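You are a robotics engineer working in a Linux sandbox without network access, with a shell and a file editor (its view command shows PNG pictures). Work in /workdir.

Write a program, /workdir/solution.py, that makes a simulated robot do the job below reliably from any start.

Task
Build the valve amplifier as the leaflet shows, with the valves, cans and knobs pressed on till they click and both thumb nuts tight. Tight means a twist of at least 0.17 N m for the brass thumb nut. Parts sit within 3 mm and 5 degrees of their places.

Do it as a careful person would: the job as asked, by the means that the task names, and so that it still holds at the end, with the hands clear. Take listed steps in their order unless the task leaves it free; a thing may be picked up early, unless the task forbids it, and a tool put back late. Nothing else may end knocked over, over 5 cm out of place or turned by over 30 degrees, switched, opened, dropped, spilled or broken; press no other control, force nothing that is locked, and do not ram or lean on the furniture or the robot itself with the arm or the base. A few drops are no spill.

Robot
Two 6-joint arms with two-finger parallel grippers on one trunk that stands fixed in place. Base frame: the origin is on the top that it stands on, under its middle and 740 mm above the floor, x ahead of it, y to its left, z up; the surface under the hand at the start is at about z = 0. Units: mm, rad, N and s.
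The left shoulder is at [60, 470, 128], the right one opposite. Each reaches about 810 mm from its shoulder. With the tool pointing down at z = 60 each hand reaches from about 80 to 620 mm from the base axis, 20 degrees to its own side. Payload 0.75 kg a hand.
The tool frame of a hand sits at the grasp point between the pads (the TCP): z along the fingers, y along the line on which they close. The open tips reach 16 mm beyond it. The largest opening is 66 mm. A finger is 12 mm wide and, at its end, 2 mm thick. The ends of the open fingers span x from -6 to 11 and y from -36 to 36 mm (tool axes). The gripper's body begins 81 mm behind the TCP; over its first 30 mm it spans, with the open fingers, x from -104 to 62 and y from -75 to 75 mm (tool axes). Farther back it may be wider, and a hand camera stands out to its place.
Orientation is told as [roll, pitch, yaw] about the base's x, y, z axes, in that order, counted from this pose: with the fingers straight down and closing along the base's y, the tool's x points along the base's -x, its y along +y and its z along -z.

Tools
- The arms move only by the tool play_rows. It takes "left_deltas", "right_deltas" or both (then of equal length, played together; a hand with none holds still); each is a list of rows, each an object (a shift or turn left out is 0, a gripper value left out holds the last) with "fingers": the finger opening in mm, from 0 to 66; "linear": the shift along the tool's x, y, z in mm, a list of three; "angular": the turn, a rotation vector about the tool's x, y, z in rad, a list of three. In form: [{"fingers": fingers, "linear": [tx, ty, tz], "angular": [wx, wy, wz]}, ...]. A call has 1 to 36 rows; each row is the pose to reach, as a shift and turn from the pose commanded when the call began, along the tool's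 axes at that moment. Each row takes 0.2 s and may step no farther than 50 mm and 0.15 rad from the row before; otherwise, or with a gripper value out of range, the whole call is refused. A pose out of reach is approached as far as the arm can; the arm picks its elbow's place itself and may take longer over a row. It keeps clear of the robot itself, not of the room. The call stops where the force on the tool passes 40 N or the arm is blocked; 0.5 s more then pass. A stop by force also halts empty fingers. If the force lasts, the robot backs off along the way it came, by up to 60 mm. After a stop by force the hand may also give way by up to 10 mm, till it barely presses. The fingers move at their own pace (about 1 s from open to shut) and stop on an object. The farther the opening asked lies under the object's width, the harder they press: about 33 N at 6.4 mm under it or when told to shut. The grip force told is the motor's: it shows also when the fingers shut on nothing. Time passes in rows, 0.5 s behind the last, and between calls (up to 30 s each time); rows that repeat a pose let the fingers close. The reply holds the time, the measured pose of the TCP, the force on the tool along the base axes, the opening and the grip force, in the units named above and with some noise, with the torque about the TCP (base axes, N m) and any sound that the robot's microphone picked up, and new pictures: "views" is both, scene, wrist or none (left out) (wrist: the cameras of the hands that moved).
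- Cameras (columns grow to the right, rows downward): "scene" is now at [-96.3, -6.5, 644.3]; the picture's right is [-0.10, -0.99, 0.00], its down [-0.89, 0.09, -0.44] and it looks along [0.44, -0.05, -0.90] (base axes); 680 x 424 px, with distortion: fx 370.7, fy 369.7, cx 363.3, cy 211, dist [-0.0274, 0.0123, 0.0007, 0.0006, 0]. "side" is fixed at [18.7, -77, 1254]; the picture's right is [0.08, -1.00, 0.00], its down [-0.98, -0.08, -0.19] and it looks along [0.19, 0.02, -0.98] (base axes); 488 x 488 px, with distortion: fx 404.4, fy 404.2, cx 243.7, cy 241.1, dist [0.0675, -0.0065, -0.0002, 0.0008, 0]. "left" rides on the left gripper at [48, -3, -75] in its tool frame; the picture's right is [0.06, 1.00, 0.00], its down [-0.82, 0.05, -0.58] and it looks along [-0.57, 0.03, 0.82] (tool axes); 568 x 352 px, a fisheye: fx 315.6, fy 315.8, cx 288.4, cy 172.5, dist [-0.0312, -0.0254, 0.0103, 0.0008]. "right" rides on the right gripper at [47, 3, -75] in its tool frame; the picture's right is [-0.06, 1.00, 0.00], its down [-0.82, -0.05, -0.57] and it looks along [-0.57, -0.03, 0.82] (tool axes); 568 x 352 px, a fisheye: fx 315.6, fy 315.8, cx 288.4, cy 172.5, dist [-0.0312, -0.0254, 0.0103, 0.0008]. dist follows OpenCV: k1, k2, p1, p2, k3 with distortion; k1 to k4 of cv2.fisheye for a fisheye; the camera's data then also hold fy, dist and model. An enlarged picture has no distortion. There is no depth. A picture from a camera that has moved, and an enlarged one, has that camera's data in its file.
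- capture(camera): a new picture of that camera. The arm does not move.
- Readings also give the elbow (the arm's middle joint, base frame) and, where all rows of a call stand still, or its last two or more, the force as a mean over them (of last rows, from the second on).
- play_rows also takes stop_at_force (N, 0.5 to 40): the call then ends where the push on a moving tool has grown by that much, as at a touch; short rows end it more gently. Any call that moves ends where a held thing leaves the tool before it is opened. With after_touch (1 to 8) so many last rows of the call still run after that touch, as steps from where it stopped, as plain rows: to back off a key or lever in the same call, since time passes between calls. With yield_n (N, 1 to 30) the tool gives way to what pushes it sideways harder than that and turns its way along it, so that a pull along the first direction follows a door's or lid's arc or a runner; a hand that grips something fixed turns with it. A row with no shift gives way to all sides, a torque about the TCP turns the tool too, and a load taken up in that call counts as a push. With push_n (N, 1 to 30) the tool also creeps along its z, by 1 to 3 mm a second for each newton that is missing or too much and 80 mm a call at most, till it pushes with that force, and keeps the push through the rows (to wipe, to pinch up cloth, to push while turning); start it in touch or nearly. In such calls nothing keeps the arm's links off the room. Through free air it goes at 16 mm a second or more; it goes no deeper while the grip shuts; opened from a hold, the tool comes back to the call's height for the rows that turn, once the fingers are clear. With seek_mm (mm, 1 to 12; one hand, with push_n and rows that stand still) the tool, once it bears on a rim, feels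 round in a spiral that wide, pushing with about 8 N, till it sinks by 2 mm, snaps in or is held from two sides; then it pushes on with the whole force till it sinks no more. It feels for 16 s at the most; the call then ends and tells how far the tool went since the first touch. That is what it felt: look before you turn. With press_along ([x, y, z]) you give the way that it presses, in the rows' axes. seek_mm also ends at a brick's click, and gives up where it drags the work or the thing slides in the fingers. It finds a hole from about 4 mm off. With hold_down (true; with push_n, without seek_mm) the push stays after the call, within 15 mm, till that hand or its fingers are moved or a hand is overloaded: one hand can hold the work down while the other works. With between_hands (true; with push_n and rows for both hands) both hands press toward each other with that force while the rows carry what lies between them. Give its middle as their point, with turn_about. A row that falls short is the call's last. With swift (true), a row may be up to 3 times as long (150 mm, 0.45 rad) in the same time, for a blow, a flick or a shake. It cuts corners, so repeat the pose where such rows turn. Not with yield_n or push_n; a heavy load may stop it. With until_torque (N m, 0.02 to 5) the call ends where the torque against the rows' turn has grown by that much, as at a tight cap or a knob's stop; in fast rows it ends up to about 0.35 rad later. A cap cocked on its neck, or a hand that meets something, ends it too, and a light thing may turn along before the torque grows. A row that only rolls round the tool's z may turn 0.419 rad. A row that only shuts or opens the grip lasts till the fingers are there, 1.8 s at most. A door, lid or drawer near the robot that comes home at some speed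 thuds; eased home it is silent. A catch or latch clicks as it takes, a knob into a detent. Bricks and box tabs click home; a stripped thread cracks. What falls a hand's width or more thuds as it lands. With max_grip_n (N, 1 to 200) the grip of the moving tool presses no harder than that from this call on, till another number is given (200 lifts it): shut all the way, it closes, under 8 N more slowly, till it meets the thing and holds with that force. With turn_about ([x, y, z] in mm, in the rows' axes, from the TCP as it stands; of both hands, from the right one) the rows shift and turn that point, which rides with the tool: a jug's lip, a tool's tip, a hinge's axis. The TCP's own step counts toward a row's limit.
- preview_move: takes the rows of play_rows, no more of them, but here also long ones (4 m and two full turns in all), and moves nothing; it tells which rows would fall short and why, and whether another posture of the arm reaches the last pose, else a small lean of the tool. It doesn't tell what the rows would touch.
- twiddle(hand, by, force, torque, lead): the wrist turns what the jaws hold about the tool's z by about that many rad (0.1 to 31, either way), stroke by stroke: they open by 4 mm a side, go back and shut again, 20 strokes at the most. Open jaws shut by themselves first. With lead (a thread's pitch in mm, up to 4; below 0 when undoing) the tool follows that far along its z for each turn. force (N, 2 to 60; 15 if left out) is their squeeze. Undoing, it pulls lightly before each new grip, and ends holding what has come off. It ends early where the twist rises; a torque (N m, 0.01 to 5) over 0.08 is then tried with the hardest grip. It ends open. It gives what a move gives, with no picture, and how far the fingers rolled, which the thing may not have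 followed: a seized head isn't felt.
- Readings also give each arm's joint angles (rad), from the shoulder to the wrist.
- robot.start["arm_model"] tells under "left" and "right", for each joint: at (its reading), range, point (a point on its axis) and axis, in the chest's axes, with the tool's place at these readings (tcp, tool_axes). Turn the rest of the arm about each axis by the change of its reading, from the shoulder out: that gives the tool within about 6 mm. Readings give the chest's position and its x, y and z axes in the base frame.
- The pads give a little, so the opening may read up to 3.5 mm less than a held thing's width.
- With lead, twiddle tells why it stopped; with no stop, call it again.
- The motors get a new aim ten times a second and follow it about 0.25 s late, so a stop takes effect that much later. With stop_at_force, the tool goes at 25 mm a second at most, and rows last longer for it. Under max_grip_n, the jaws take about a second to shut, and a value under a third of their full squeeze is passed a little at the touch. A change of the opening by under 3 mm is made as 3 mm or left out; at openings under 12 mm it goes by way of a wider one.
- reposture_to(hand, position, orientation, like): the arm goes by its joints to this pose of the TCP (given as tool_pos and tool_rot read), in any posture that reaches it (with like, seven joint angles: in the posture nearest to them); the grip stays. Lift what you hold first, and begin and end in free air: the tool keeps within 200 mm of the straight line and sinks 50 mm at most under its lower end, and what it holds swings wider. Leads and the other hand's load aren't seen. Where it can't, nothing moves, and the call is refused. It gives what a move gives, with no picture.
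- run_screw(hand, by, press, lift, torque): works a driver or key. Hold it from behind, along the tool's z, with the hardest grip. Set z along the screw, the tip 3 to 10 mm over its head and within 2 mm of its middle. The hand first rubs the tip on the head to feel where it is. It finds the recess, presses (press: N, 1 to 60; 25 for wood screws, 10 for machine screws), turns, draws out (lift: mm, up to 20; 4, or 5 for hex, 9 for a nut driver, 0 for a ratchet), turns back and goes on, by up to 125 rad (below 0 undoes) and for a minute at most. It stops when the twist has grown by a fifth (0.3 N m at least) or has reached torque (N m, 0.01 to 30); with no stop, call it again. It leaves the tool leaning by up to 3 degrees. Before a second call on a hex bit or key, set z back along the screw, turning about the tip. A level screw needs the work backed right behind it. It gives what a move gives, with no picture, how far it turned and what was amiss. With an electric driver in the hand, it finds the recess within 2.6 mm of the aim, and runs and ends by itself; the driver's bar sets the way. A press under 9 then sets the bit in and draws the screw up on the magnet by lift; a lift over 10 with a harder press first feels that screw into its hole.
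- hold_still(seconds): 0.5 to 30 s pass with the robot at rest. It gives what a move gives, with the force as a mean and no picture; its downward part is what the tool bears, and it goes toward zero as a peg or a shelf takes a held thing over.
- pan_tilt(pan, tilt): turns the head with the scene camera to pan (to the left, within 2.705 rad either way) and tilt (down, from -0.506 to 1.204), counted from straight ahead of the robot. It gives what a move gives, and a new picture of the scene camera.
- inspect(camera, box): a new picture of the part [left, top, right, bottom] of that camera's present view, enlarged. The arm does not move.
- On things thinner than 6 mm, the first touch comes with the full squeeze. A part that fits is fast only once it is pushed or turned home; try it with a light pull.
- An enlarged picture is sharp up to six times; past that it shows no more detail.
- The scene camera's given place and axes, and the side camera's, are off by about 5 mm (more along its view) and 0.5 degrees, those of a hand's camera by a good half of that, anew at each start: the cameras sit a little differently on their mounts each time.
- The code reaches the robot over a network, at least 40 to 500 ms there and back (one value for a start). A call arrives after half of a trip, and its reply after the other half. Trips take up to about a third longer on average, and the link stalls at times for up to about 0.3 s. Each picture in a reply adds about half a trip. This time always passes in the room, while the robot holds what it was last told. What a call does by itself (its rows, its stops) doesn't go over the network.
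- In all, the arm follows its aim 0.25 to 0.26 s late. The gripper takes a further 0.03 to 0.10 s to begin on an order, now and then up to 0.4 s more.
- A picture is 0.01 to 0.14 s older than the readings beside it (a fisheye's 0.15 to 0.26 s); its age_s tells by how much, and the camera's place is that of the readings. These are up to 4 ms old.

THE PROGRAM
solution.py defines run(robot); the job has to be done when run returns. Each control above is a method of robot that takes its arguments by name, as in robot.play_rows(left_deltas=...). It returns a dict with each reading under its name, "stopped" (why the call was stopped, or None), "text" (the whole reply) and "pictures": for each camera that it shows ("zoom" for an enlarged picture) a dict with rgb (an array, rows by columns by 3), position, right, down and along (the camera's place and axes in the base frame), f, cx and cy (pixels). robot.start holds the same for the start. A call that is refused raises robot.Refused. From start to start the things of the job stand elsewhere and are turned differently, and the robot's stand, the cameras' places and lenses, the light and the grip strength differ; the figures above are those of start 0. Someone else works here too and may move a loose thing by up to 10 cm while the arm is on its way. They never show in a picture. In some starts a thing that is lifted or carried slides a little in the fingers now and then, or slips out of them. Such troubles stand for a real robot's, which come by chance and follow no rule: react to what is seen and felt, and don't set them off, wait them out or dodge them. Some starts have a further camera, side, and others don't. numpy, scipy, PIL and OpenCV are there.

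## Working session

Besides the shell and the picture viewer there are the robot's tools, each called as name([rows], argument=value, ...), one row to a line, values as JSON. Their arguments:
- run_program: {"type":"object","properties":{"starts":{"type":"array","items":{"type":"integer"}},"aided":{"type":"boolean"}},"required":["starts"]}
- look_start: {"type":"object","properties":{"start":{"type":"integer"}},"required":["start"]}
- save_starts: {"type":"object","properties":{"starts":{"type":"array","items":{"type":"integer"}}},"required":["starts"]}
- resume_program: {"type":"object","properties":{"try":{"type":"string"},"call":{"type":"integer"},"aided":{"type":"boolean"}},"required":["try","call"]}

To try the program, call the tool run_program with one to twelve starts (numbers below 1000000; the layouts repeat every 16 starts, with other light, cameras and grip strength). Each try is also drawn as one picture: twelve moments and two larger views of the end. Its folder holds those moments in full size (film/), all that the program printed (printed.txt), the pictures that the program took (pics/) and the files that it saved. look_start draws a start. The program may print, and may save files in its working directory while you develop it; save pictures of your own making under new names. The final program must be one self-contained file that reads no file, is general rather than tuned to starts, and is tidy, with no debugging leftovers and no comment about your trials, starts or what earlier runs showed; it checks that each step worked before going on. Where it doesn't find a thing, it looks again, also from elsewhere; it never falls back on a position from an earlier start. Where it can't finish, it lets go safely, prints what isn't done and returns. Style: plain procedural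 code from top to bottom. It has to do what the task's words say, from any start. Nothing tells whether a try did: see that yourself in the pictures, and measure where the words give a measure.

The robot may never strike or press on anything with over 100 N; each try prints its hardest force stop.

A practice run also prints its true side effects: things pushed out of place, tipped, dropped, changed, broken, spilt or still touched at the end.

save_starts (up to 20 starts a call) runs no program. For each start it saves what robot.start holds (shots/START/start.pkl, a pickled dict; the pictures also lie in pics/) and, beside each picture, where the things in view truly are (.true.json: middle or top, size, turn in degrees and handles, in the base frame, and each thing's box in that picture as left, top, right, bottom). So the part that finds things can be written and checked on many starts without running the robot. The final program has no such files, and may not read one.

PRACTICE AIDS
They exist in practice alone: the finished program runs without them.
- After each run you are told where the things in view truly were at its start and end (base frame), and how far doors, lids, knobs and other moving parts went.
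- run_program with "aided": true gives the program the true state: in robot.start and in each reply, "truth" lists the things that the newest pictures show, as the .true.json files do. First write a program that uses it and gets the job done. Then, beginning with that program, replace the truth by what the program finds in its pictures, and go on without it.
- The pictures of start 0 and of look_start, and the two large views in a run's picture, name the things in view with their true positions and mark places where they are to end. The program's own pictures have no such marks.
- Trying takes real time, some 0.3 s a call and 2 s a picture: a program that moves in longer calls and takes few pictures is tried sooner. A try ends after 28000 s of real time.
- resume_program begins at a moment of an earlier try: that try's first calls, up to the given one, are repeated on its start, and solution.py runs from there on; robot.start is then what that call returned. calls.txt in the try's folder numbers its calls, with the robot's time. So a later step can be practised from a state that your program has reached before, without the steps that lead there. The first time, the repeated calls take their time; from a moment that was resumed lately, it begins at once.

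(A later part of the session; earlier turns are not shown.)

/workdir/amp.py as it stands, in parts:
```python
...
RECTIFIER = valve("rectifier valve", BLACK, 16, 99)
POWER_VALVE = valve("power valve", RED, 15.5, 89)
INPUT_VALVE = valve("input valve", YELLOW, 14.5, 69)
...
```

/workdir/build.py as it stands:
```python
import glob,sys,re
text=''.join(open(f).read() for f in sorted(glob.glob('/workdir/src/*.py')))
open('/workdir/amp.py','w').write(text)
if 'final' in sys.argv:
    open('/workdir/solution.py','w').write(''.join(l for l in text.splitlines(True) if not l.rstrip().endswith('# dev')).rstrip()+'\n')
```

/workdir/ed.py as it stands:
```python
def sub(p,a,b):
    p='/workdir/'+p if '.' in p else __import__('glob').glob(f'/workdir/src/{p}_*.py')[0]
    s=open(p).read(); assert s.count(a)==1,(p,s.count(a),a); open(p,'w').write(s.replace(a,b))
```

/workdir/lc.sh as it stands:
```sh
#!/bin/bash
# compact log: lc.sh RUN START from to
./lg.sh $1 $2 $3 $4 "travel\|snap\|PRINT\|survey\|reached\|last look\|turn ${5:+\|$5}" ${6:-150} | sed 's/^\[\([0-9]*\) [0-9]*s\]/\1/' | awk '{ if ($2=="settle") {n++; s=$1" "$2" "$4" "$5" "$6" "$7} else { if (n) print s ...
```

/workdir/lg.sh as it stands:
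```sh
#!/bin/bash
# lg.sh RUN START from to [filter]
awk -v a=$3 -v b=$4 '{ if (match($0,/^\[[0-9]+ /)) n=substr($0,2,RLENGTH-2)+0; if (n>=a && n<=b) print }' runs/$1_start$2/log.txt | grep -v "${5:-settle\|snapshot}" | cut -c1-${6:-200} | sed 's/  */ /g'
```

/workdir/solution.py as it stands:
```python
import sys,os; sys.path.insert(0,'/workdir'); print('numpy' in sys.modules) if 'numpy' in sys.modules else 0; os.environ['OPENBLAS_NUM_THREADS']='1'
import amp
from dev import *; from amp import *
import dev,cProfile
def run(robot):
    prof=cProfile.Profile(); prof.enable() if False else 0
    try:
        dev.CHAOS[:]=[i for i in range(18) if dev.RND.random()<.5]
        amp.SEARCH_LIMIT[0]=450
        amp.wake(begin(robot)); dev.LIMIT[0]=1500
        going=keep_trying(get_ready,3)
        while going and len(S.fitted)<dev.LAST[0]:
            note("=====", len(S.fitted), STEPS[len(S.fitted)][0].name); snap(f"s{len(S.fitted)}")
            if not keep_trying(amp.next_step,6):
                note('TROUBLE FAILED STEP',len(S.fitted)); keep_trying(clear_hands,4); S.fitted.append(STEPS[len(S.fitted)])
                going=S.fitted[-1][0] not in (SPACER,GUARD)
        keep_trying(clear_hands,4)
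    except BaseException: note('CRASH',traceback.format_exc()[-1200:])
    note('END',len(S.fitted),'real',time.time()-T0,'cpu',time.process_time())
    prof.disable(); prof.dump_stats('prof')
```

View /workdir/v/a.png

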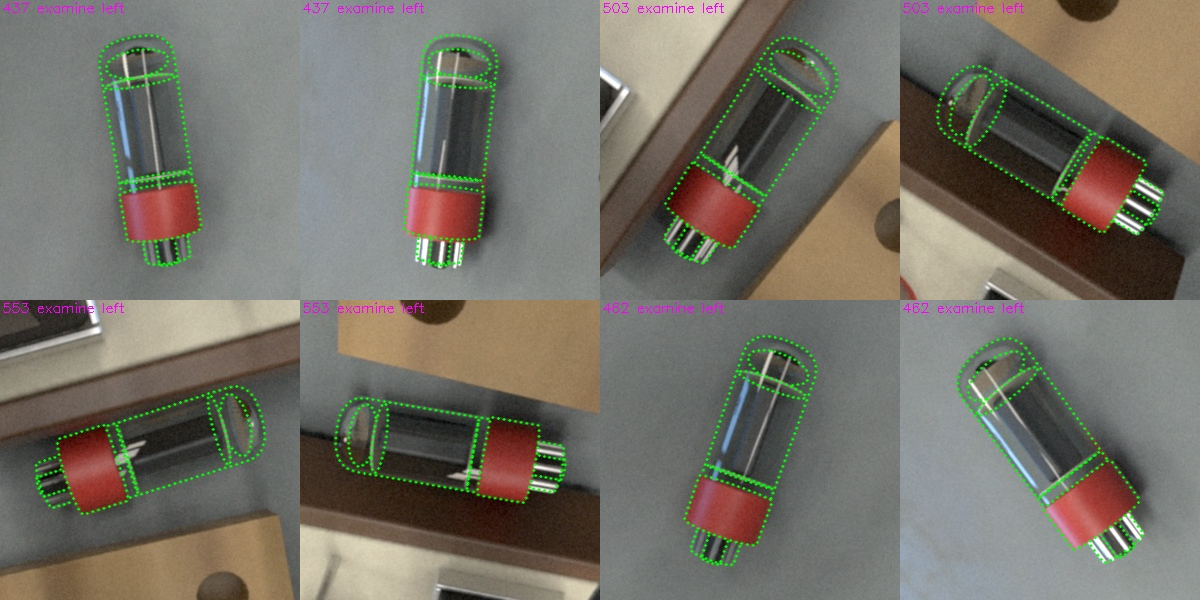

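```bash
cd /workdir && cat src/46_fit.py
```

```text
# ---------------------------------------------------------------- fitting shapes to pictures

DIRECTIONS = 12


def tint_of(rgb):
    red, green, blue = np.log(np.moveaxis(rgb, -1, 0) + np.float32(0.04))
    return np.stack([red - green, blue - green, (red + green + blue) / 3], -1)


def patch(view, points, detail):
    """The part of a view round these points, at most `detail` pixels a mm, as edge and colour maps."""
    pixels = project(view, points)
    size = view.rgb.shape[1::-1]
    low, high = np.clip(pixels.min(0), 0, size).astype(int), np.clip(pixels.max(0) + 1, 0, size).astype(int)
    scale = pixels_per_mm(view, np.mean(points, 0))
    shrink = min(1.0, detail / scale)
    if (high - low).min() * shrink < 8:
        return None
    crop = view.rgb[low[1]:high[1], low[0]:high[0]]
    rgb = cv2.resize(np.float32(crop / S.white[view.camera]), None, fx=shrink, fy=shrink, interpolation=cv2.INTER_AREA)
    smooth = cv2.GaussianBlur(rgb, (0, 0), 0.9)
    down, across = np.gradient(smooth, axis=(0, 1))
    xx, xy, yy = (across * across).sum(-1), (across * down).sum(-1), (down * down).sum(-1)
    slopes = np.array([np.sqrt(abs(xx * c * c + 2 * xy * c * s + yy * s * s))
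                       for c, s, _ in circle(1, 0, around(DIRECTIONS) / 2).astype(np.float32)])
    edges = np.maximum(slopes - np.roll(slopes, DIRECTIONS // 2, 0) - 0.004, 0)
    edges *= cv2.erode(np.uint8(rgb.any(-1)), np.ones((7, 7)))
    part = Record(camera=view.camera, pose=view.pose, f=view.f * shrink, centre=(view.centre - low + 0.5) * shrink - 0.5,
                  scale=scale * shrink, edges=edges / (edges + 0.012), tint=tint_of(smooth))
    part.covers = [silhouette(part, points) for points in view.hidden_by]
    return part


def likeness(tint, colour):
    """From 0 to 1: how well these tints match a colour."""
    if colour == ANY:
        return np.ones(tint.shape[:-1], np.float32)
    middle, spread = np.float32(COLOURS[colour])
    return 1 / (1 + (((tint - middle) / spread) ** 2).sum(-1) ** 2)


def hull_of(pixels):
    return cv2.convexHull(np.float32(pixels), returnPoints=False)[:, 0]


def silhouette(view, points):
    pixels = project(view, points)
    return pixels[hull_of(pixels)]


def sides_of(corners):
    return np.concatenate([corners[1:], corners[:1]]) - corners


def within(pixels, corners, margin=0.0):
    """Which pixels lie inside a convex hull by more than the margin."""
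    inward = unit(sides_of(corners))[:, ::-1] * (-1, 1)
    return (inward @ pixels.T - (corners * inward).sum(1)[:, None]).min(0) > margin


def outline(view, pieces, pose, spacing=2.5):
    """Points on the edges that a thing shows, with each one's inward direction in the picture."""
    eye = apply(inverse(pose), view.pose[:3, 3])
    shown = []
    for part in pieces:
        middle = part.points.mean(0)
        if part.facing is None or unit(eye - middle) @ part.facing > 0.12:
            pixels = project(view, apply(pose, part.points))
            ring = hull_of(pixels)
            shown.append((part, length(eye - middle), part.points[ring], pixels[ring]))
    rows = [np.zeros((0, 8))]
    for part, far, corners, pixels in shown:
        sides = sides_of(pixels)
        marks = np.append(0, length(sides).cumsum())
        count = int(marks[-1] * far / view.f / spacing) + 4
        at = (np.arange(count) + 0.5) * marks[-1] / count
        side = np.searchsorted(marks, at) - 1
        share = ((at - marks[side]) / np.diff(marks)[side])[:, None]
        rows.append(np.column_stack([corners[side] + share * sides_of(corners)[side], unit(sides[side])[:, ::-1] * (-1, 1),
                                     np.full((count, 3), (part.colour, part.weight, far))]))
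    rows = np.concatenate(rows)
    seen = project(view, apply(pose, rows[:, :3]))
    clear = ((seen > 2) & (seen < np.array(view.tint.shape[1::-1]) - 3)).all(1)
    for far, cover in [(-1, cover) for cover in view.covers] + [(far, pixels) for part, far, _, pixels in shown if part.solid]:
        clear &= (rows[:, 7] <= far) | ~within(seen, cover, -1.0)
    rows = rows[clear]
    return Record(points=rows[:, :3], inward=rows[:, 3:5], colours=rows[:, 5].astype(int), weights=rows[:, 6],
                  direction=np.round(heading(rows[:, 3:5]) * DIRECTIONS / np.pi).astype(int) % DIRECTIONS)


def inset(view):
    """How many pixels inside an edge its colour is read."""
    return 1.6 + 0.3 * view.scale


def nearest_pixel(image, pixels):
    height, width = image.shape[:2]
    return np.clip((pixels[..., 1] + 0.5).astype(int), 0, height - 1), np.clip((pixels[..., 0] + 0.5).astype(int), 0, width - 1)


def rough_scores(view, pieces, pose, shifts):
    """How well a pose fits a picture after each of many shifts, give or take a millimetre or two."""
    if not hasattr(view, "wide_edges"):
        view.wide_edges = np.array([cv2.blur(cv2.dilate(e, np.ones((3, 3))), (3, 3)) for e in view.edges])
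        view.likeness = np.array([likeness(view.tint, colour) for colour in range(len(COLOURS) + 1)])
    line = outline(view, pieces, pose, 4.0)
    back = inverse(view.pose)
    local = np.float32(apply(back @ pose, line.points)) + np.float32(shifts @ back[:3, :3].T)[:, None]
    pixels = local[..., :2] * (np.float32(view.f) / np.maximum(local[..., 2:], 1)) + np.float32(view.centre)
    edge = view.wide_edges[(line.direction, *nearest_pixel(view.tint, pixels))]
    colour = view.likeness[(line.colours, *nearest_pixel(view.tint, pixels + np.float32((inset(view) + 1) * line.inward)))]
    return (edge * (0.2 + 0.8 * colour)) @ line.weights / (line.weights.sum() + 3)


def edge_offsets(view, line, pose, reach):
    """For each outline point: how far inward the matching edge lies, and how sure that is."""
    steps = np.arange(-int(3 * reach) - 2, int(3 * reach) + 3)
    pixels = project(view, apply(pose, line.points))[:, None] + steps[:, None] * line.inward[:, None]
    layers = np.broadcast_to(line.direction[:, None], pixels.shape[:2])
    edge = ndimage.map_coordinates(view.edges, [layers, pixels[..., 1], pixels[..., 0]], order=1)
    before, here, after = edge[:, :-2], edge[:, 1:-1], edge[:, 2:]
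    offsets = steps[1:-1] + np.clip(0.5 * (after - before) / np.maximum(2 * here - before - after, 1e-6), -0.5, 0.5)
    sure = here * (here > before) * (here >= after) * np.exp(-0.5 * (offsets / reach) ** 2)
    tint = view.tint[nearest_pixel(view.tint, pixels[:, 1:-1] + inset(view) * line.inward[:, None])]
    for colour in np.unique(line.colours):
        sure[line.colours == colour] *= 0.2 + 0.8 * likeness(tint[line.colours == colour], colour)
    return (sure ** 2 * offsets).sum(1) / ((sure ** 2).sum(1) + 1e-9), sure.max(1, initial=0)


def refine(views, pieces, start, pivot, doubt, reaches=(2.0, 1.5, 1.0, 0.7, 0.5, 0.3, 0.3)):
    """Fit a pose to the edges in these patches. Gives it with a score from 0 to 1 for each patch.

    `doubt` tells how far the pose may be off: a shift and a turn in the frame `pivot`."""
    change, pose, local = np.zeros(6), start, inverse(pivot) @ start
    for reach in reaches:
        nudged = pivot @ np.array([from_vector(change + d) for d in np.diag([1e-3] * 6)]) @ local
        normal, pull, scores = np.diag(np.power(doubt, -2.0)), -change * np.power(doubt, -2.0), []
        for view in views:
            line = outline(view, pieces, pose)
            spread = max(reach * view.scale, 0.9)
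            offsets, sure = edge_offsets(view, line, pose, spread)
            moves = project(view, apply(nudged, line.points)) - project(view, apply(pose, line.points))
            slopes = (moves * line.inward).sum(-1) / 1e-3
            weights = sure * line.weights / spread ** 2
            normal, pull = normal + (slopes * weights) @ slopes.T, pull + slopes @ (weights * offsets)
            scores.append(sure @ line.weights / (line.weights.sum() + 5))
        change = change + np.linalg.solve(normal, pull)
        pose = pivot @ from_vector(change) @ local
    return pose, np.array(scores)
```

```bash
cd /workdir && cat ed.py && python3 - <<'E'
from ed import sub
sub('55','''    pins = sum(streaks_in''','''    if kind in (RECTIFIER, POWER_VALVE, INPUT_VALVE) and lying:  # glass hardly shows against the table
        scores = scores * 1.25
    pins = sum(streaks_in''')
sub('60','if plan.room < -5:','if plan.room < -10:')
E
python3 build.py; grep -n "snapshot t" runs/038_start93/log.txt | head; python3 mkres.py 038_start93 t3 7
```

```text
def sub(p,a,b):
    p='/workdir/'+p if '.' in p else __import__('glob').glob(f'/workdir/src/{p}_*.py')[0]
    s=open(p).read(); assert s.count(a)==1,(p,s.count(a),a); open(p,'w').write(s.replace(a,b))
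44:[82 155s] snapshot t0 82
303:[437 865s] snapshot t1 437
327:[477 960s] snapshot t2 477
339:[503 1017s] snapshot t3 503
351:[528 1092s] snapshot t4 528
366:[558 1200s] snapshot t5 558
381:[588 1285s] snapshot t6 588
402:[611 1325s] snapshot t7 611
477:[721 1525s] snapshot t8 721
570:[856 1766s] snapshot t9 856
call 503
```

resume_program(try="038_start93", call=503)

```text
start 93: the program ran to its end; ended at 1360 s after 153 calls; force stops 0; side effects: none; picture: runs/039_start93/film.png
truly, at the start (base frame, mm): amplifier chassis middle [247.0, -119.0, 57.0], turned -88.0 degrees; valve guard middle [398.0, -104.0, 19.0], turned -89.0 degrees; output transformer middle [539.0, -362.0, 25.0], turned -171.0 degrees; valve shield middle [322.0, -391.0, 33.0], turned 177.0 degrees; guard spacer middle [199.0, -442.0, 26.0], turned 86.0 degrees; output transformer middle [397.0, -411.0, 25.0], turned -89.0 degrees; valve shield middle [357.0, -491.0, 33.0], turned -130.0 degrees; guard spacer middle [381.0, -306.0, 26.0], turned 174.0 degrees; rectifier valve middle [69.0, 102.0, 16.0], turned 89.0 degrees; capacitor can middle [229.0, 335.0, 15.0], turned 108.0 degrees; capacitor can middle [440.0, 100.0, 15.0], turned 101.0 degrees; input valve middle [489.0, 172.0, 15.0], turned 177.0 degrees; input valve middle [510.0, 253.0, 15.0], turned -141.0 degrees; power valve middle [329.0, 320.0, 15.0], turned 176.0 degrees; power valve middle [120.0, 264.0, 15.0], turned 123.0 degrees; brass thumb nut middle [207.0, -387.0, 7.0], turned -7.0 degrees
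truly, at the end (base frame, mm): amplifier chassis middle [247.0, -120.0, 57.0], turned -88.0 degrees; valve guard middle [398.0, -104.0, 19.0], turned -89.0 degrees; output transformer middle [312.0, -237.0, 70.0], turned -88.0 degrees; valve shield middle [322.0, -391.0, 33.0], turned 177.0 degrees; guard spacer middle [199.0, -442.0, 26.0], turned 86.0 degrees; output transformer middle [305.0, 1.0, 70.0], turned -88.0 degrees; valve shield middle [357.0, -491.0, 33.0], turned -130.0 degrees; guard spacer middle [381.0, -306.0, 26.0], turned 174.0 degrees; rectifier valve middle [309.0, -118.0, 96.0], turned 151.0 degrees; capacitor can middle [307.0, -66.0, 82.0], turned 13.0 degrees; capacitor can middle [310.0, -170.0, 82.0], turned 174.0 degrees; input valve middle [489.0, 172.0, 15.0], turned 177.0 degrees; input valve middle [510.0, 253.0, 15.0], turned -141.0 degrees; power valve middle [236.0, -32.0, 91.0], turned -173.0 degrees; power valve middle [241.0, -208.0, 91.0], turned -24.0 degrees; brass thumb nut middle [207.0, -387.0, 7.0], turned -7.0 degrees
True
```

```bash
cd /workdir && ./lc.sh 039 93 500 700 | cut -c1-200 | head -50; python3 build.py final && wc -l solution.py && python3 -c "import ast;ast.parse(open('solution.py').read())" && grep -n "note(\|seen(\|snap(\|SEARCH_LIMIT\|traceback" solution.py
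```

```text
507 chassis [ 0. 0.1 -0.01] 22 22
522 examined power valve 0.38 52.67 3 [286.22 68.85 14.75] [ 1.15 -2.19 -0.75] [-0.99 -0.11 -0.05]
528 examined power valve 0.42 58.69 3 [286.93 68.64 13.87] [ 0.71 -0.21 -0.87] [-0.99 -0.09 -0.06]
530 grip left to hand it over 21.00 lean 1.57 0.40 room -7.52 -8.00 -8.00 cost 3.43 reach 0.23 384.02
533 nudge left 0 room -4.47 gain 0.00 way [-1. -0.09 0. ] 3.00 tip 4.00 -0.35 -0.30 0.00 gap -5.59
538 settle [ 0.46 0.42 -2.79] x4
542 TROUBLE the fingers met something before they were round the power valve 
547 chassis [ 0.84 0.32 -0.29] 22 9
562 examined power valve 0.39 47.93 3 [286.2 68.05 14.01] [ 1.2 -1.8 -1.49] [-0.99 -0.08 -0.06]
568 examined power valve 0.40 56.60 3 [286.62 68.03 15.01] [ 0.42 -0.02 1. ] [-1. -0.07 -0.02]
570 grip left to hand it over 36.00 lean 1.57 0.39 room -7.53 -7.53 -7.53 cost 4.16 reach 0.25 381.83
573 nudge left 31 room -3.77 gain 4.27 way [1. 0.07 0. ] 133.00 tip 4.00 0.00 -0.30 4.71 gap 5.04
579 settle [-0.17 1.03 -1.31] [-0.05 x4
589 examined power valve 0.49 90.88 3 [418.09 75.76 14.82] [ 3.88 -0.6 -0.19] [-1. -0.06 -0.03]
591 grip left to hand it over 19.02 lean 1.77 0.26 room 2.43 1.00 1.00 cost 3.47 reach 0.45 527.79
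594 settle [-0.43 -0.15 -0.25] [ x2
599 closed left 29.50 [21.31 -1.01 4.5 ]
600 meeting 687 [351.18 145.78 107.29] [-0.19 -0.94 -0.27] [ 0.29 0.41 -0.87] gap 25.96 room 36.25 0.34 1.67
602 settle [-0.07 -0.31 -0.26] [ x1
604 held left [0.39 0.39] [ 1.37 0.12 -1.31 0. -0.02 0. ] [0.39, 0.39, 0.34, 0.39, 0.26]
609 settle [-2.23 -0.16 -2.68] [-0.84 x4
610 right sees 0.47 [-0.39 -1.26 0.61 0.01 0. 0. ]
614 settle [ 0.55 -0.13 0.21] x3
616 closed right 28.20 [ 0.39 -0.08 77.47]
622 held right [0.38 0.53] [-1.37 0.48 3.12 0. 0.01 -0. ] [0.45, 0.45, 0.45, 0.46, 0.43]
626 settle [-0.67 -0.61 0.5 ] x4
627 lowered [-0.71 -0.05 11.11] stopped in row 2 ( [-1.1, -0.9, -1.2]
628 pushed [] [-0.73 -0.93 10.91] None [-1.1, -1.0, 0.5] 28.50 0
628 MISSED power valve
634 held right [0.38 0.52] [ 0.02 -0.4 -0.39 0.01 0. -0. ] [0.45, 0.45, 0.44, 0.38, 0.38]
638 settle [ 1.33 -0.37 -0.11] x4
639 lowered [ 1.07 0.07 -0.27] stopped in row 3 ( [-0.9, -2.2, 7.4]
640 pushed [] [ 1.12 0.23 -0.37] None [-0.2, -2.3, 8.1] 28.50 0
641 pressed 20 11.90 0 [0.5, 0.8, 12.7] [ 254.05 -206.47 126.21]
642 pressed 26 25.20 1 [0.8, 0.1, 24.4] [ 253.75 -207.38 125.12]
653 examined power valve 0.55 60.30 3 [ 254.23 -207.85 91.26] [ 0.02 -1.19 0.26] [-0. 0. 1.]
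653 seat power valve [1.23 0.08 0.26] [-0. -0. 1.] 0.50
656 END 7 real 559.52 cpu 91.19
2123 solution.py
```

```bash
cd /workdir && python3 - <<'E'
from ed import sub
sub('60','- 0.06 * steps','- 0.04 * steps')
E
python3 build.py final && cp -r src src_v9 && cp solution.py final_v9.py
```

```text
(no output)
```

run_program(starts=[94,95,96,97,98,99,100,101,102,103,104,105])

```text
start 94: the program ran to its end; ended at 2682 s after 1295 calls; force stops 0; side effects: none; picture: runs/040_start94/film.png
truly, at the start (base frame, mm): amplifier chassis middle [315.0, -100.0, 57.0], turned -90.0 degrees; valve guard middle [478.0, -100.0, 19.0], turned -90.0 degrees; output transformer middle [316.0, -435.0, 25.0], turned 177.0 degrees; valve shield middle [583.0, -430.0, 33.0], turned -175.0 degrees; guard spacer middle [204.0, -409.0, 26.0], turned -56.0 degrees; output transformer middle [139.0, -276.0, 25.0], turned -167.0 degrees; valve shield middle [444.0, -317.0, 33.0], turned -85.0 degrees; guard spacer middle [338.0, -325.0, 26.0], turned 10.0 degrees; rectifier valve middle [515.0, 103.0, 32.0], turned -110.0 degrees; capacitor can middle [374.0, 198.0, 43.0], turned -132.0 degrees; capacitor can middle [508.0, 204.0, 15.0], turned -123.0 degrees; input valve middle [614.0, 191.0, 15.0], turned -14.0 degrees; input valve middle [500.0, 336.0, 14.0], turned 68.0 degrees; power valve middle [200.0, 159.0, 15.0], turned 32.0 degrees; power valve middle [226.0, 330.0, 15.0], turned -74.0 degrees; brass thumb nut middle [390.0, -384.0, 7.0], turned -73.0 degrees
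truly, at the end (base frame, mm): amplifier chassis middle [315.0, -100.0, 57.0], turned -90.0 degrees; valve guard middle [307.0, -99.0, 99.0], turned 90.0 degrees; output transformer middle [377.0, 21.0, 70.0], turned 90.0 degrees; valve shield middle [307.0, -130.0, 78.0], turned -156.0 degrees; guard spacer middle [308.0, 44.0, 71.0], turned 166.0 degrees; output transformer middle [377.0, -219.0, 70.0], turned 90.0 degrees; valve shield middle [308.0, -69.0, 78.0], turned -50.0 degrees; guard spacer middle [308.0, -243.0, 71.0], turned 48.0 degrees; rectifier valve middle [377.0, -100.0, 96.0], turned -133.0 degrees; capacitor can middle [377.0, -152.0, 82.0], turned -123.0 degrees; capacitor can middle [377.0, -48.0, 82.0], turned -10.0 degrees; input valve middle [307.0, -130.0, 81.0], turned -18.0 degrees; input valve middle [307.0, -70.0, 81.0], turned -1.0 degrees; power valve middle [307.0, -12.0, 91.0], turned 160.0 degrees; power valve middle [307.0, -188.0, 91.0], turned 16.0 degrees; brass thumb nut middle [307.0, 43.0, 109.0], turned -36.0 degrees
Trouble: the output transformer slipped out of the right hand
Trouble: the output transformer slipped out of the right hand
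Trouble: the power valve has been moved

start 95: the program ran to its end; ended at 2088 s after 1148 calls; force stops 0; side effects: none; picture: runs/040_start95/film.png
truly, at the start (base frame, mm): amplifier chassis middle [315.0, -100.0, 57.0], turned -90.0 degrees; valve guard middle [481.0, -113.0, 19.0], turned -89.0 degrees; output transformer middle [600.0, -417.0, 25.0], turned -104.0 degrees; valve shield middle [391.0, -322.0, 33.0], turned 70.0 degrees; guard spacer middle [306.0, -477.0, 26.0], turned -130.0 degrees; output transformer middle [487.0, -363.0, 25.0], turned -129.0 degrees; valve shield middle [528.0, -483.0, 33.0], turned 6.0 degrees; guard spacer middle [174.0, -116.0, 26.0], turned -15.0 degrees; rectifier valve middle [350.0, 326.0, 16.0], turned -52.0 degrees; capacitor can middle [207.0, 251.0, 15.0], turned -87.0 degrees; capacitor can middle [535.0, 160.0, 15.0], turned -94.0 degrees; input valve middle [110.0, 45.0, 15.0], turned -156.0 degrees; input valve middle [456.0, 82.0, 14.0], turned -63.0 degrees; power valve middle [501.0, 245.0, 19.0], turned -18.0 degrees; power valve middle [539.0, 306.0, 15.0], turned 137.0 degrees; brass thumb nut middle [398.0, -481.0, 7.0], turned 105.0 degrees
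truly, at the end (base frame, mm): amplifier chassis middle [315.0, -100.0, 57.0], turned -90.0 degrees; valve guard middle [307.0, -100.0, 99.0], turned -90.0 degrees; output transformer middle [376.0, 19.0, 70.0], turned -90.0 degrees; valve shield middle [307.0, -70.0, 78.0], turned 78.0 degrees; guard spacer middle [307.0, -243.0, 71.0], turned -56.0 degrees; output transformer middle [376.0, -219.0, 70.0], turned -90.0 degrees; valve shield middle [307.0, -129.0, 78.0], turned 76.0 degrees; guard spacer middle [308.0, 43.0, 71.0], turned -24.0 degrees; rectifier valve middle [377.0, -100.0, 96.0], turned 81.0 degrees; capacitor can middle [377.0, -48.0, 82.0], turned 8.0 degrees; capacitor can middle [377.0, -152.0, 82.0], turned 4.0 degrees; input valve middle [307.0, -70.0, 81.0], turned 90.0 degrees; input valve middle [307.0, -130.0, 81.0], turned 19.0 degrees; power valve middle [307.0, -188.0, 91.0], turned 40.0 degrees; power valve middle [307.0, -12.0, 91.0], turned 60.0 degrees; brass thumb nut middle [307.0, -243.0, 109.0], turned 124.0 degrees

start 96: the program ran to its end; ended at 2251 s after 1183 calls; force stops 0; side effects: none; picture: runs/040_start96/film.png
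truly, at the start (base frame, mm): amplifier chassis middle [247.0, -153.0, 57.0], turned -178.0 degrees; valve guard middle [478.0, -101.0, 19.0], turned -93.0 degrees; output transformer middle [507.0, -389.0, 25.0], turned 93.0 degrees; valve shield middle [345.0, -376.0, 33.0], turned -163.0 degrees; guard spacer middle [311.0, -477.0, 26.0], turned -139.0 degrees; output transformer middle [615.0, -508.0, 25.0], turned -157.0 degrees; valve shield middle [189.0, -411.0, 33.0], turned 74.0 degrees; guard spacer middle [361.0, -287.0, 26.0], turned -63.0 degrees; rectifier valve middle [208.0, 152.0, 16.0], turned 64.0 degrees; capacitor can middle [451.0, 79.0, 15.0], turned -7.0 degrees; capacitor can middle [468.0, 303.0, 15.0], turned 89.0 degrees; input valve middle [222.0, 6.0, 15.0], turned -71.0 degrees; input valve middle [142.0, 108.0, 15.0], turned 65.0 degrees; power valve middle [351.0, 22.0, 15.0], turned -11.0 degrees; power valve middle [252.0, 139.0, 15.0], turned 163.0 degrees; brass thumb nut middle [230.0, -340.0, 7.0], turned -163.0 degrees
truly, at the end (base frame, mm): amplifier chassis middle [247.0, -153.0, 57.0], turned -178.0 degrees; valve guard middle [246.0, -146.0, 99.0], turned 2.0 degrees; output transformer middle [368.0, -211.0, 70.0], turned -178.0 degrees; valve shield middle [216.0, -146.0, 78.0], turned -112.0 degrees; guard spacer middle [389.0, -141.0, 71.0], turned -179.0 degrees; output transformer middle [129.0, -218.0, 70.0], turned 2.0 degrees; valve shield middle [277.0, -144.0, 78.0], turned 29.0 degrees; guard spacer middle [103.0, -150.0, 71.0], turned -67.0 degrees; rectifier valve middle [249.0, -215.0, 96.0], turned 92.0 degrees; capacitor can middle [197.0, -217.0, 82.0], turned 79.0 degrees; capacitor can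 middle [301.0, -214.0, 82.0], turned 136.0 degrees; input valve middle [276.0, -144.0, 81.0], turned 75.0 degrees; input valve middle [216.0, -146.0, 81.0], turned 106.0 degrees; power valve middle [334.0, -142.0, 91.0], turned 83.0 degrees; power valve middle [158.0, -148.0, 91.0], turned 36.0 degrees; brass thumb nut middle [103.0, -150.0, 109.0], turned -148.0 degrees
Trouble: the output transformer is not where it was thought to be
Trouble: the power valve slipped out of the left hand
Trouble: the knob does not go into its seat
Trouble: the knob slipped out of the right hand

start 97: the program ran to its end; ended at 1955 s after 1106 calls; force stops 0; side effects: none; picture: runs/040_start97/film.png
truly, at the start (base frame, mm): amplifier chassis middle [315.0, -150.0, 57.0], turned -90.0 degrees; valve guard middle [478.0, -157.0, 19.0], turned -94.0 degrees; output transformer middle [283.0, -392.0, 25.0], turned 19.0 degrees; valve shield middle [583.0, -433.0, 33.0], turned 173.0 degrees; guard spacer middle [99.0, -230.0, 26.0], turned -61.0 degrees; output transformer middle [470.0, -503.0, 25.0], turned -172.0 degrees; valve shield middle [229.0, -460.0, 33.0], turned -176.0 degrees; guard spacer middle [354.0, -446.0, 26.0], turned 21.0 degrees; rectifier valve middle [80.0, -95.0, 16.0], turned 90.0 degrees; capacitor can middle [179.0, 96.0, 15.0], turned -47.0 degrees; capacitor can middle [488.0, 82.0, 20.0], turned -4.0 degrees; input valve middle [148.0, 227.0, 14.0], turned 138.0 degrees; input valve middle [425.0, 280.0, 15.0], turned -110.0 degrees; power valve middle [169.0, -22.0, 45.0], turned 164.0 degrees; power valve middle [531.0, 159.0, 15.0], turned 89.0 degrees; brass thumb nut middle [447.0, -376.0, 7.0], turned -110.0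 degrees
truly, at the end (base frame, mm): amplifier chassis middle [315.0, -150.0, 57.0], turned -90.0 degrees; valve guard middle [307.0, -150.0, 99.0], turned 90.0 degrees; output transformer middle [376.0, -31.0, 70.0], turned 90.0 degrees; valve shield middle [308.0, -179.0, 78.0], turned -148.0 degrees; guard spacer middle [307.0, -293.0, 71.0], turned -67.0 degrees; output transformer middle [376.0, -269.0, 70.0], turned 90.0 degrees; valve shield middle [307.0, -119.0, 78.0], turned 144.0 degrees; guard spacer middle [307.0, -6.0, 71.0], turned 52.0 degrees; rectifier valve middle [377.0, -150.0, 96.0], turned 106.0 degrees; capacitor can middle [377.0, -98.0, 82.0], turned 19.0 degrees; capacitor can middle [377.0, -202.0, 82.0], turned 8.0 degrees; input valve middle [307.0, -120.0, 81.0], turned 19.0 degrees; input valve middle [307.0, -180.0, 81.0], turned 53.0 degrees; power valve middle [307.0, -238.0, 91.0], turned 54.0 degrees; power valve middle [307.0, -62.0, 91.0], turned 46.0 degrees; brass thumb nut middle [307.0, -293.0, 109.0], turned -92.0 degrees
Trouble: the rectifier valve has been moved

start 98: the program ran to its end; ended at 2258 s after 1318 calls; force stops 0; side effects: none; picture: runs/040_start98/film.png
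truly, at the start (base frame, mm): amplifier chassis middle [329.0, -108.0, 57.0], turned -92.0 degrees; valve guard middle [478.0, -100.0, 19.0], turned -90.0 degrees; output transformer middle [484.0, -315.0, 25.0], turned 56.0 degrees; valve shield middle [315.0, -485.0, 33.0], turned 23.0 degrees; guard spacer middle [124.0, -214.0, 26.0], turned -19.0 degrees; output transformer middle [544.0, -443.0, 25.0], turned -120.0 degrees; valve shield middle [356.0, -365.0, 33.0], turned 2.0 degrees; guard spacer middle [180.0, -102.0, 26.0], turned -26.0 degrees; rectifier valve middle [328.0, 325.0, 16.0], turned 164.0 degrees; capacitor can middle [105.0, 128.0, 15.0], turned 137.0 degrees; capacitor can middle [506.0, 143.0, 15.0], turned 98.0 degrees; input valve middle [495.0, 234.0, 15.0], turned 172.0 degrees; input valve middle [475.0, 351.0, 15.0], turned 102.0 degrees; power valve middle [497.0, 172.0, 45.0], turned -10.0 degrees; power valve middle [191.0, 280.0, 15.0], turned 92.0 degrees; brass thumb nut middle [51.0, -332.0, 7.0], turned 162.0 degrees
truly, at the end (base frame, mm): amplifier chassis middle [329.0, -108.0, 57.0], turned -92.0 degrees; valve guard middle [321.0, -108.0, 99.0], turned 88.0 degrees; output transformer middle [386.0, -229.0, 70.0], turned 88.0 degrees; valve shield middle [320.0, -137.0, 78.0], turned 19.0 degrees; guard spacer middle [317.0, -250.0, 71.0], turned -89.0 degrees; output transformer middle [394.0, 10.0, 70.0], turned -91.0 degrees; valve shield middle [321.0, -77.0, 78.0], turned 44.0 degrees; guard spacer middle [325.0, 36.0, 71.0], turned -51.0 degrees; rectifier valve middle [391.0, -109.0, 96.0], turned 48.0 degrees; capacitor can middle [392.0, -57.0, 82.0], turned -10.0 degrees; capacitor can middle [389.0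, -161.0, 82.0], turned -60.0 degrees; input valve middle [320.0, -137.0, 81.0], turned 12.0 degrees; input valve middle [322.0, -77.0, 81.0], turned -72.0 degrees; power valve middle [318.0, -195.0, 91.0], turned -123.0 degrees; power valve middle [323.0, -19.0, 91.0], turned 56.0 degrees; brass thumb nut middle [317.0, -250.0, 109.0], turned -79.0 degrees
Trouble: the input valve slipped out of the left hand
Trouble: the guard spacer slipped out of the right hand
Trouble: the fingers met something before they were round the thumb nut
Trouble: the fingers met something before they were round the thumb nut
Trouble: the thumb nut slipped out of the right hand
Trouble: the thumb nut has been moved

start 99: the program ran to its end; ended at 2489 s after 1206 calls; force stops 0; side effects: none; picture: runs/040_start99/film.png
truly, at the start (base frame, mm): amplifier chassis middle [315.0, -100.0, 57.0], turned -90.0 degrees; valve guard middle [478.0, -100.0, 19.0], turned -90.0 degrees; output transformer middle [439.0, -367.0, 25.0], turned 9.0 degrees; valve shield middle [594.0, -382.0, 33.0], turned -97.0 degrees; guard spacer middle [251.0, -417.0, 26.0], turned -55.0 degrees; output transformer middle [109.0, -330.0, 25.0], turned 85.0 degrees; valve shield middle [335.0, -346.0, 33.0], turned 105.0 degrees; guard spacer middle [321.0, -458.0, 26.0], turned 160.0 degrees; rectifier valve middle [491.0, 108.0, 16.0], turned 50.0 degrees; capacitor can middle [162.0, 102.0, 15.0], turned -87.0 degrees; capacitor can middle [541.0, 198.0, 36.0], turned -33.0 degrees; input valve middle [96.0, -55.0, 15.0], turned -46.0 degrees; input valve middle [491.0, 170.0, 14.0], turned -45.0 degrees; power valve middle [482.0, 328.0, 15.0], turned 28.0 degrees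; power valve middle [371.0, 324.0, 15.0], turned 143.0 degrees; brass thumb nut middle [507.0, -436.0, 7.0], turned -143.0 degrees
truly, at the end (base frame, mm): amplifier chassis middle [315.0, -100.0, 57.0], turned -90.0 degrees; valve guard middle [306.0, -100.0, 99.0], turned 90.0 degrees; output transformer middle [376.0, 20.0, 70.0], turned -90.0 degrees; valve shield middle [306.0, -130.0, 78.0], turned -54.0 degrees; guard spacer middle [307.0, -242.0, 71.0], turned 80.0 degrees; output transformer middle [377.0, -219.0, 70.0], turned 90.0 degrees; valve shield middle [306.0, -70.0, 78.0], turned 178.0 degrees; guard spacer middle [307.0, 43.0, 71.0], turned -151.0 degrees; rectifier valve middle [377.0, -100.0, 96.0], turned 68.0 degrees; capacitor can middle [377.0, -48.0, 82.0], turned 5.0 degrees; capacitor can middle [377.0, -152.0, 82.0], turned 122.0 degrees; input valve middle [307.0, -130.0, 81.0], turned 19.0 degrees; input valve middle [307.0, -70.0, 81.0], turned 30.0 degrees; power valve middle [307.0, -188.0, 91.0], turned -137.0 degrees; power valve middle [307.0, -12.0, 91.0], turned 93.0 degrees; brass thumb nut middle [307.0, 43.0, 109.0], turned -60.0 degrees
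Trouble: the power valve has been moved

start 100: the program ran to its end; ended at 2101 s after 1044 calls; force stops 1, the hardest at 40 N; side effects: none; picture: runs/040_start100/film.png
truly, at the start (base frame, mm): amplifier chassis middle [197.0, -178.0, 57.0], turned -180.0 degrees; valve guard middle [456.0, -125.0, 19.0], turned -89.0 degrees; output transformer middle [472.0, -394.0, 25.0], turned 161.0 degrees; valve shield middle [400.0, -489.0, 33.0], turned -13.0 degrees; guard spacer middle [296.0, -444.0, 26.0], turned -164.0 degrees; output transformer middle [204.0, -474.0, 25.0], turned 4.0 degrees; valve shield middle [195.0, -383.0, 33.0], turned -14.0 degrees; guard spacer middle [450.0, -318.0, 26.0], turned -84.0 degrees; rectifier valve middle [201.0, 12.0, 16.0], turned -161.0 degrees; capacitor can middle [302.0, 312.0, 15.0], turned 139.0 degrees; capacitor can middle [571.0, 185.0, 15.0], turned -148.0 degrees; input valve middle [222.0, 182.0, 14.0], turned 96.0 degrees; input valve middle [155.0, 232.0, 15.0], turned -119.0 degrees; power valve middle [112.0, -5.0, 15.0], turned -87.0 degrees; power valve middle [358.0, 37.0, 15.0], turned -47.0 degrees; brass thumb nut middle [552.0, -432.0, 7.0], turned -139.0 degrees
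truly, at the end (base frame, mm): amplifier chassis middle [197.0, -178.0, 57.0], turned -180.0 degrees; valve guard middle [197.0, -171.0, 99.0], turned 0.0 degrees; output transformer middle [317.0, -239.0, 70.0], turned -180.0 degrees; valve shield middle [166.0, -171.0, 78.0], turned 58.0 degrees; guard spacer middle [340.0, -170.0, 71.0], turned -133.0 degrees; output transformer middle [78.0, -241.0, 70.0], turned 0.0 degrees; valve shield middle [226.0, -171.0, 78.0], turned 105.0 degrees; guard spacer middle [54.0, -172.0, 71.0], turned -9.0 degrees; rectifier valve middle [197.0, -240.0, 96.0], turned 110.0 degrees; capacitor can middle [145.0, -241.0, 82.0], turned 80.0 degrees; capacitor can middle [249.0, -240.0, 82.0], turned 82.0 degrees; input valve middle [167.0, -171.0, 81.0], turned -169.0 degrees; input valve middle [227.0, -170.0, 81.0], turned 84.0 degrees; power valve middle [109.0, -171.0, 91.0], turned 92.0 degrees; power valve middle [285.0, -170.0, 91.0], turned 80.0 degrees; brass thumb nut middle [54.0, -171.0, 109.0], turned -142.0 degrees

start 101: the program ran to its end; ended at 2119 s after 1141 calls; force stops 0; side effects: none; picture: runs/040_start101/film.png
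truly, at the start (base frame, mm): amplifier chassis middle [210.0, -101.0, 57.0], turned -91.0 degrees; valve guard middle [457.0, -76.0, 19.0], turned -95.0 degrees; output transformer middle [626.0, -389.0, 25.0], turned -75.0 degrees; valve shield middle [325.0, -391.0, 33.0], turned 114.0 degrees; guard spacer middle [268.0, -506.0, 26.0], turned 168.0 degrees; output transformer middle [516.0, -438.0, 25.0], turned 0.0 degrees; valve shield middle [394.0, -426.0, 33.0], turned -89.0 degrees; guard spacer middle [140.0, -325.0, 26.0], turned 101.0 degrees; rectifier valve middle [483.0, 144.0, 50.0], turned 104.0 degrees; capacitor can middle [426.0, 325.0, 15.0], turned 180.0 degrees; capacitor can middle [117.0, 171.0, 15.0], turned -88.0 degrees; input valve middle [248.0, 327.0, 15.0], turned 72.0 degrees; input valve middle [365.0, 344.0, 15.0], turned 131.0 degrees; power valve middle [554.0, 221.0, 15.0], turned 46.0 degrees; power valve middle [217.0, 129.0, 15.0], turned -47.0 degrees; brass thumb nut middle [346.0, -181.0, 7.0], turned 111.0 degrees
truly, at the end (base frame, mm): amplifier chassis middle [210.0, -101.0, 57.0], turned -91.0 degrees; valve guard middle [203.0, -100.0, 99.0], turned -91.0 degrees; output transformer middle [272.0, -221.0, 70.0], turned 89.0 degrees; valve shield middle [201.0, -71.0, 78.0], turned -178.0 degrees; guard spacer middle [200.0, -244.0, 71.0], turned 178.0 degrees; output transformer middle [273.0, 18.0, 70.0], turned 89.0 degrees; valve shield middle [202.0, -130.0, 78.0], turned -74.0 degrees; guard spacer middle [203.0, 43.0, 71.0], turned 128.0 degrees; rectifier valve middle [272.0, -101.0, 96.0], turned -17.0 degrees; capacitor can middle [272.0, -153.0, 82.0], turned -149.0 degrees; capacitor can middle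 [273.0, -49.0, 82.0], turned -25.0 degrees; input valve middle [202.0, -131.0, 81.0], turned -5.0 degrees; input valve middle [202.0, -71.0, 81.0], turned 16.0 degrees; power valve middle [203.0, -13.0, 91.0], turned -151.0 degrees; power valve middle [201.0, -189.0, 91.0], turned 61.0 degrees; brass thumb nut middle [201.0, -244.0, 109.0], turned 50.0 degrees
Trouble: the output transformer has been moved
Trouble: the capacitor can slipped out of the left hand

start 102: the program ran to its end; ended at 2338 s after 1202 calls; force stops 0; side effects: none; picture: runs/040_start102/film.png
truly, at the start (base frame, mm): amplifier chassis middle [315.0, -100.0, 57.0], turned -90.0 degrees; valve guard middle [475.0, -70.0, 19.0], turned -89.0 degrees; output transformer middle [469.0, -341.0, 25.0], turned 42.0 degrees; valve shield middle [326.0, -352.0, 33.0], turned 139.0 degrees; guard spacer middle [455.0, -423.0, 26.0], turned 20.0 degrees; output transformer middle [492.0, -492.0, 25.0], turned -44.0 degrees; valve shield middle [299.0, -424.0, 33.0], turned 164.0 degrees; guard spacer middle [397.0, -431.0, 26.0], turned -90.0 degrees; rectifier valve middle [376.0, 327.0, 16.0], turned 11.0 degrees; capacitor can middle [372.0, 128.0, 43.0], turned 178.0 degrees; capacitor can middle [213.0, 263.0, 15.0], turned 98.0 degrees; input valve middle [508.0, 296.0, 15.0], turned -164.0 degrees; input valve middle [113.0, 93.0, 15.0], turned -117.0 degrees; power valve middle [194.0, 146.0, 15.0], turned 102.0 degrees; power valve middle [565.0, 150.0, 15.0], turned -44.0 degrees; brass thumb nut middle [618.0, -407.0, 7.0], turned 3.0 degrees
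truly, at the end (base frame, mm): amplifier chassis middle [315.0, -100.0, 57.0], turned -90.0 degrees; valve guard middle [307.0, -100.0, 99.0], turned -90.0 degrees; output transformer middle [377.0, 20.0, 70.0], turned -90.0 degrees; valve shield middle [307.0, -129.0, 78.0], turned 118.0 degrees; guard spacer middle [307.0, -243.0, 71.0], turned 53.0 degrees; output transformer middle [376.0, -221.0, 70.0], turned 90.0 degrees; valve shield middle [307.0, -69.0, 78.0], turned -128.0 degrees; guard spacer middle [308.0, 43.0, 71.0], turned 63.0 degrees; rectifier valve middle [377.0, -100.0, 96.0], turned 85.0 degrees; capacitor can middle [377.0, -152.0, 82.0], turned 134.0 degrees; capacitor can middle [377.0, -48.0, 82.0], turned -1.0 degrees; input valve middle [307.0, -70.0, 81.0], turned 27.0 degrees; input valve middle [307.0, -130.0, 81.0], turned 58.0 degrees; power valve middle [307.0, -12.0, 91.0], turned 57.0 degrees; power valve middle [307.0, -188.0, 91.0], turned -85.0 degrees; brass thumb nut middle [307.0, -243.0, 109.0], turned 71.0 degrees
Trouble: the power valve has been moved
Trouble: there is no clear way for the hand

start 103: the program ran to its end; ended at 1995 s after 1108 calls; force stops 0; side effects: none; picture: runs/040_start103/film.png
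truly, at the start (base frame, mm): amplifier chassis middle [315.0, -100.0, 57.0], turned -90.0 degrees; valve guard middle [464.0, -96.0, 19.0], turned -91.0 degrees; output transformer middle [433.0, -419.0, 25.0], turned 59.0 degrees; valve shield middle [578.0, -461.0, 33.0], turned 70.0 degrees; guard spacer middle [508.0, -324.0, 26.0], turned -113.0 degrees; output transformer middle [598.0, -372.0, 25.0], turned -175.0 degrees; valve shield middle [319.0, -434.0, 33.0], turned -153.0 degrees; guard spacer middle [146.0, -140.0, 26.0], turned 131.0 degrees; rectifier valve middle [407.0, 312.0, 16.0], turned -26.0 degrees; capacitor can middle [231.0, 194.0, 20.0], turned 175.0 degrees; capacitor can middle [508.0, 206.0, 15.0], turned -48.0 degrees; input valve middle [623.0, 185.0, 15.0], turned 99.0 degrees; input valve middle [299.0, 345.0, 15.0], turned 79.0 degrees; power valve middle [219.0, 112.0, 19.0], turned -178.0 degrees; power valve middle [126.0, 5.0, 15.0], turned 108.0 degrees; brass thumb nut middle [360.0, -348.0, 7.0], turned -10.0 degrees
truly, at the end (base frame, mm): amplifier chassis middle [315.0, -100.0, 57.0], turned -90.0 degrees; valve guard middle [307.0, -100.0, 99.0], turned 90.0 degrees; output transformer middle [377.0, 20.0, 70.0], turned -89.0 degrees; valve shield middle [307.0, -129.0, 78.0], turned 121.0 degrees; guard spacer middle [307.0, -242.0, 71.0], turned -83.0 degrees; output transformer middle [376.0, -219.0, 70.0], turned -90.0 degrees; valve shield middle [307.0, -70.0, 78.0], turned -173.0 degrees; guard spacer middle [307.0, 43.0, 71.0], turned -167.0 degrees; rectifier valve middle [377.0, -100.0, 96.0], turned 81.0 degrees; capacitor can middle [377.0, -152.0, 82.0], turned 166.0 degrees; capacitor can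 middle [377.0, -48.0, 82.0], turned 3.0 degrees; input valve middle [307.0, -130.0, 81.0], turned 23.0 degrees; input valve middle [307.0, -70.0, 81.0], turned 115.0 degrees; power valve middle [307.0, -188.0, 91.0], turned 71.0 degrees; power valve middle [307.0, -12.0, 91.0], turned 56.0 degrees; brass thumb nut middle [307.0, -243.0, 109.0], turned 28.0 degrees

start 104: the program ran to its end; ended at 2082 s after 1188 calls; force stops 0; side effects: none; picture: runs/040_start104/film.png
truly, at the start (base frame, mm): amplifier chassis middle [315.0, -100.0, 57.0], turned -90.0 degrees; valve guard middle [483.0, -70.0, 19.0], turned -90.0 degrees; output transformer middle [473.0, -508.0, 25.0], turned 106.0 degrees; valve shield middle [574.0, -379.0, 33.0], turned -49.0 degrees; guard spacer middle [491.0, -342.0, 26.0], turned -134.0 degrees; output transformer middle [472.0, -418.0, 25.0], turned -68.0 degrees; valve shield middle [307.0, -434.0, 33.0], turned 23.0 degrees; guard spacer middle [217.0, -400.0, 26.0], turned -99.0 degrees; rectifier valve middle [228.0, 326.0, 16.0], turned -177.0 degrees; capacitor can middle [558.0, 179.0, 15.0], turned -112.0 degrees; capacitor can middle [116.0, 52.0, 15.0], turned 64.0 degrees; input valve middle [192.0, 230.0, 15.0], turned -138.0 degrees; input valve middle [420.0, 350.0, 15.0], turned 101.0 degrees; power valve middle [231.0, 129.0, 15.0], turned -43.0 degrees; power valve middle [302.0, 186.0, 52.0], turned 132.0 degrees; brass thumb nut middle [367.0, -436.0, 7.0], turned 115.0 degrees
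truly, at the end (base frame, mm): amplifier chassis middle [315.0, -100.0, 57.0], turned -90.0 degrees; valve guard middle [307.0, -99.0, 99.0], turned -90.0 degrees; output transformer middle [376.0, -219.0, 70.0], turned 90.0 degrees; valve shield middle [307.0, -129.0, 78.0], turned -29.0 degrees; guard spacer middle [307.0, -242.0, 71.0], turned -64.0 degrees; output transformer middle [376.0, 19.0, 70.0], turned 90.0 degrees; valve shield middle [307.0, -71.0, 78.0], turned 62.0 degrees; guard spacer middle [307.0, 43.0, 71.0], turned 113.0 degrees; rectifier valve middle [377.0, -100.0, 96.0], turned 49.0 degrees; capacitor can middle [377.0, -152.0, 82.0], turned 29.0 degrees; capacitor can middle [377.0, -48.0, 82.0], turned -2.0 degrees; input valve middle [307.0, -70.0, 81.0], turned 18.0 degrees; input valve middle [307.0, -130.0, 81.0], turned -3.0 degrees; power valve middle [307.0, -12.0, 91.0], turned 47.0 degrees; power valve middle [307.0, -188.0, 91.0], turned 173.0 degrees; brass thumb nut middle [307.0, -243.0, 109.0], turned 155.0 degrees
Trouble: the power valve slipped out of the left hand
Trouble: the knob has been moved

start 105: the program ran to its end; ended at 2068 s after 1099 calls; force stops 0; side effects: none; picture: runs/040_start105/film.png
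truly, at the start (base frame, mm): amplifier chassis middle [295.0, -129.0, 57.0], turned 89.0 degrees; valve guard middle [473.0, -103.0, 19.0], turned -88.0 degrees; output transformer middle [654.0, -369.0, 25.0], turned 121.0 degrees; valve shield middle [490.0, -390.0, 33.0], turned -100.0 degrees; guard spacer middle [338.0, -422.0, 26.0], turned 149.0 degrees; output transformer middle [271.0, -398.0, 25.0], turned 41.0 degrees; valve shield middle [190.0, -457.0, 33.0], turned 109.0 degrees; guard spacer middle [418.0, -444.0, 26.0], turned -91.0 degrees; rectifier valve middle [484.0, 115.0, 16.0], turned -92.0 degrees; capacitor can middle [504.0, 307.0, 15.0], turned 15.0 degrees; capacitor can middle [509.0, 235.0, 15.0], turned 78.0 degrees; input valve middle [527.0, 172.0, 15.0], turned -174.0 degrees; input valve middle [246.0, 142.0, 15.0], turned -148.0 degrees; power valve middle [138.0, 13.0, 15.0], turned -112.0 degrees; power valve middle [170.0, 259.0, 15.0], turned -159.0 degrees; brass thumb nut middle [145.0, -334.0, 7.0], turned 113.0 degrees
truly, at the end (base frame, mm): amplifier chassis middle [295.0, -129.0, 57.0], turned 89.0 degrees; valve guard middle [303.0, -128.0, 99.0], turned -91.0 degrees; output transformer middle [236.0, -9.0, 70.0], turned -91.0 degrees; valve shield middle [303.0, -159.0, 78.0], turned -57.0 degrees; guard spacer middle [306.0, 14.0, 71.0], turned 166.0 degrees; output transformer middle [232.0, -247.0, 70.0], turned 89.0 degrees; valve shield middle [304.0, -100.0, 78.0], turned 56.0 degrees; guard spacer middle [301.0, -272.0, 71.0], turned -82.0 degrees; rectifier valve middle [233.0, -128.0, 96.0], turned -159.0 degrees; capacitor can middle [232.0, -180.0, 82.0], turned 12.0 degrees; capacitor can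 middle [234.0, -76.0, 82.0], turned -19.0 degrees; input valve middle [304.0, -99.0, 81.0], turned 18.0 degrees; input valve middle [303.0, -159.0, 81.0], turned 50.0 degrees; power valve middle [304.0, -41.0, 91.0], turned 135.0 degrees; power valve middle [302.0, -217.0, 91.0], turned 118.0 degrees; brass thumb nut middle [305.0, 14.0, 109.0], turned 33.0 degrees
Trouble: the output transformer has been moved
```

```bash
cd /workdir && ls runs/040_start96 runs/040_start96/film | head -40; python3 -c "
from PIL import Image
im=Image.open('runs/040_start96/film.png'); print(im.size)
import glob
for f in sorted(glob.glob('runs/040_start96/film/*')): print(f,Image.open(f).size) if f.endswith(('png','jpg')) else 0"; du -sh runs; df -h . | tail -1
```

```text
runs/040_start96:
calls.txt
film
film.png
pics
printed.txt
solution.py

runs/040_start96/film:
00_0s.png
01_58s.png
02_139s.png
03_208s.png
04_347s.png
05_538s.png
06_821s.png
07_1066s.png
08_1311s.png
09_1531s.png
10_1884s.png
11_2251s.png
(1280, 1000)
runs/040_start96/film/00_0s.png (640, 400)
runs/040_start96/film/01_58s.png (640, 400)
runs/040_start96/film/02_139s.png (640, 400)
runs/040_start96/film/03_208s.png (640, 400)
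runs/040_start96/film/04_347s.png (640, 400)
runs/040_start96/film/05_538s.png (640, 400)
runs/040_start96/film/06_821s.png (640, 400)
runs/040_start96/film/07_1066s.png (640, 400)
runs/040_start96/film/08_1311s.png (640, 400)
runs/040_start96/film/09_1531s.png (640, 400)
runs/040_start96/film/10_1884s.png (640, 400)
runs/040_start96/film/11_2251s.png (640, 400)
20G	runs
/dev/vda        252G   21G   61G  26% /
```

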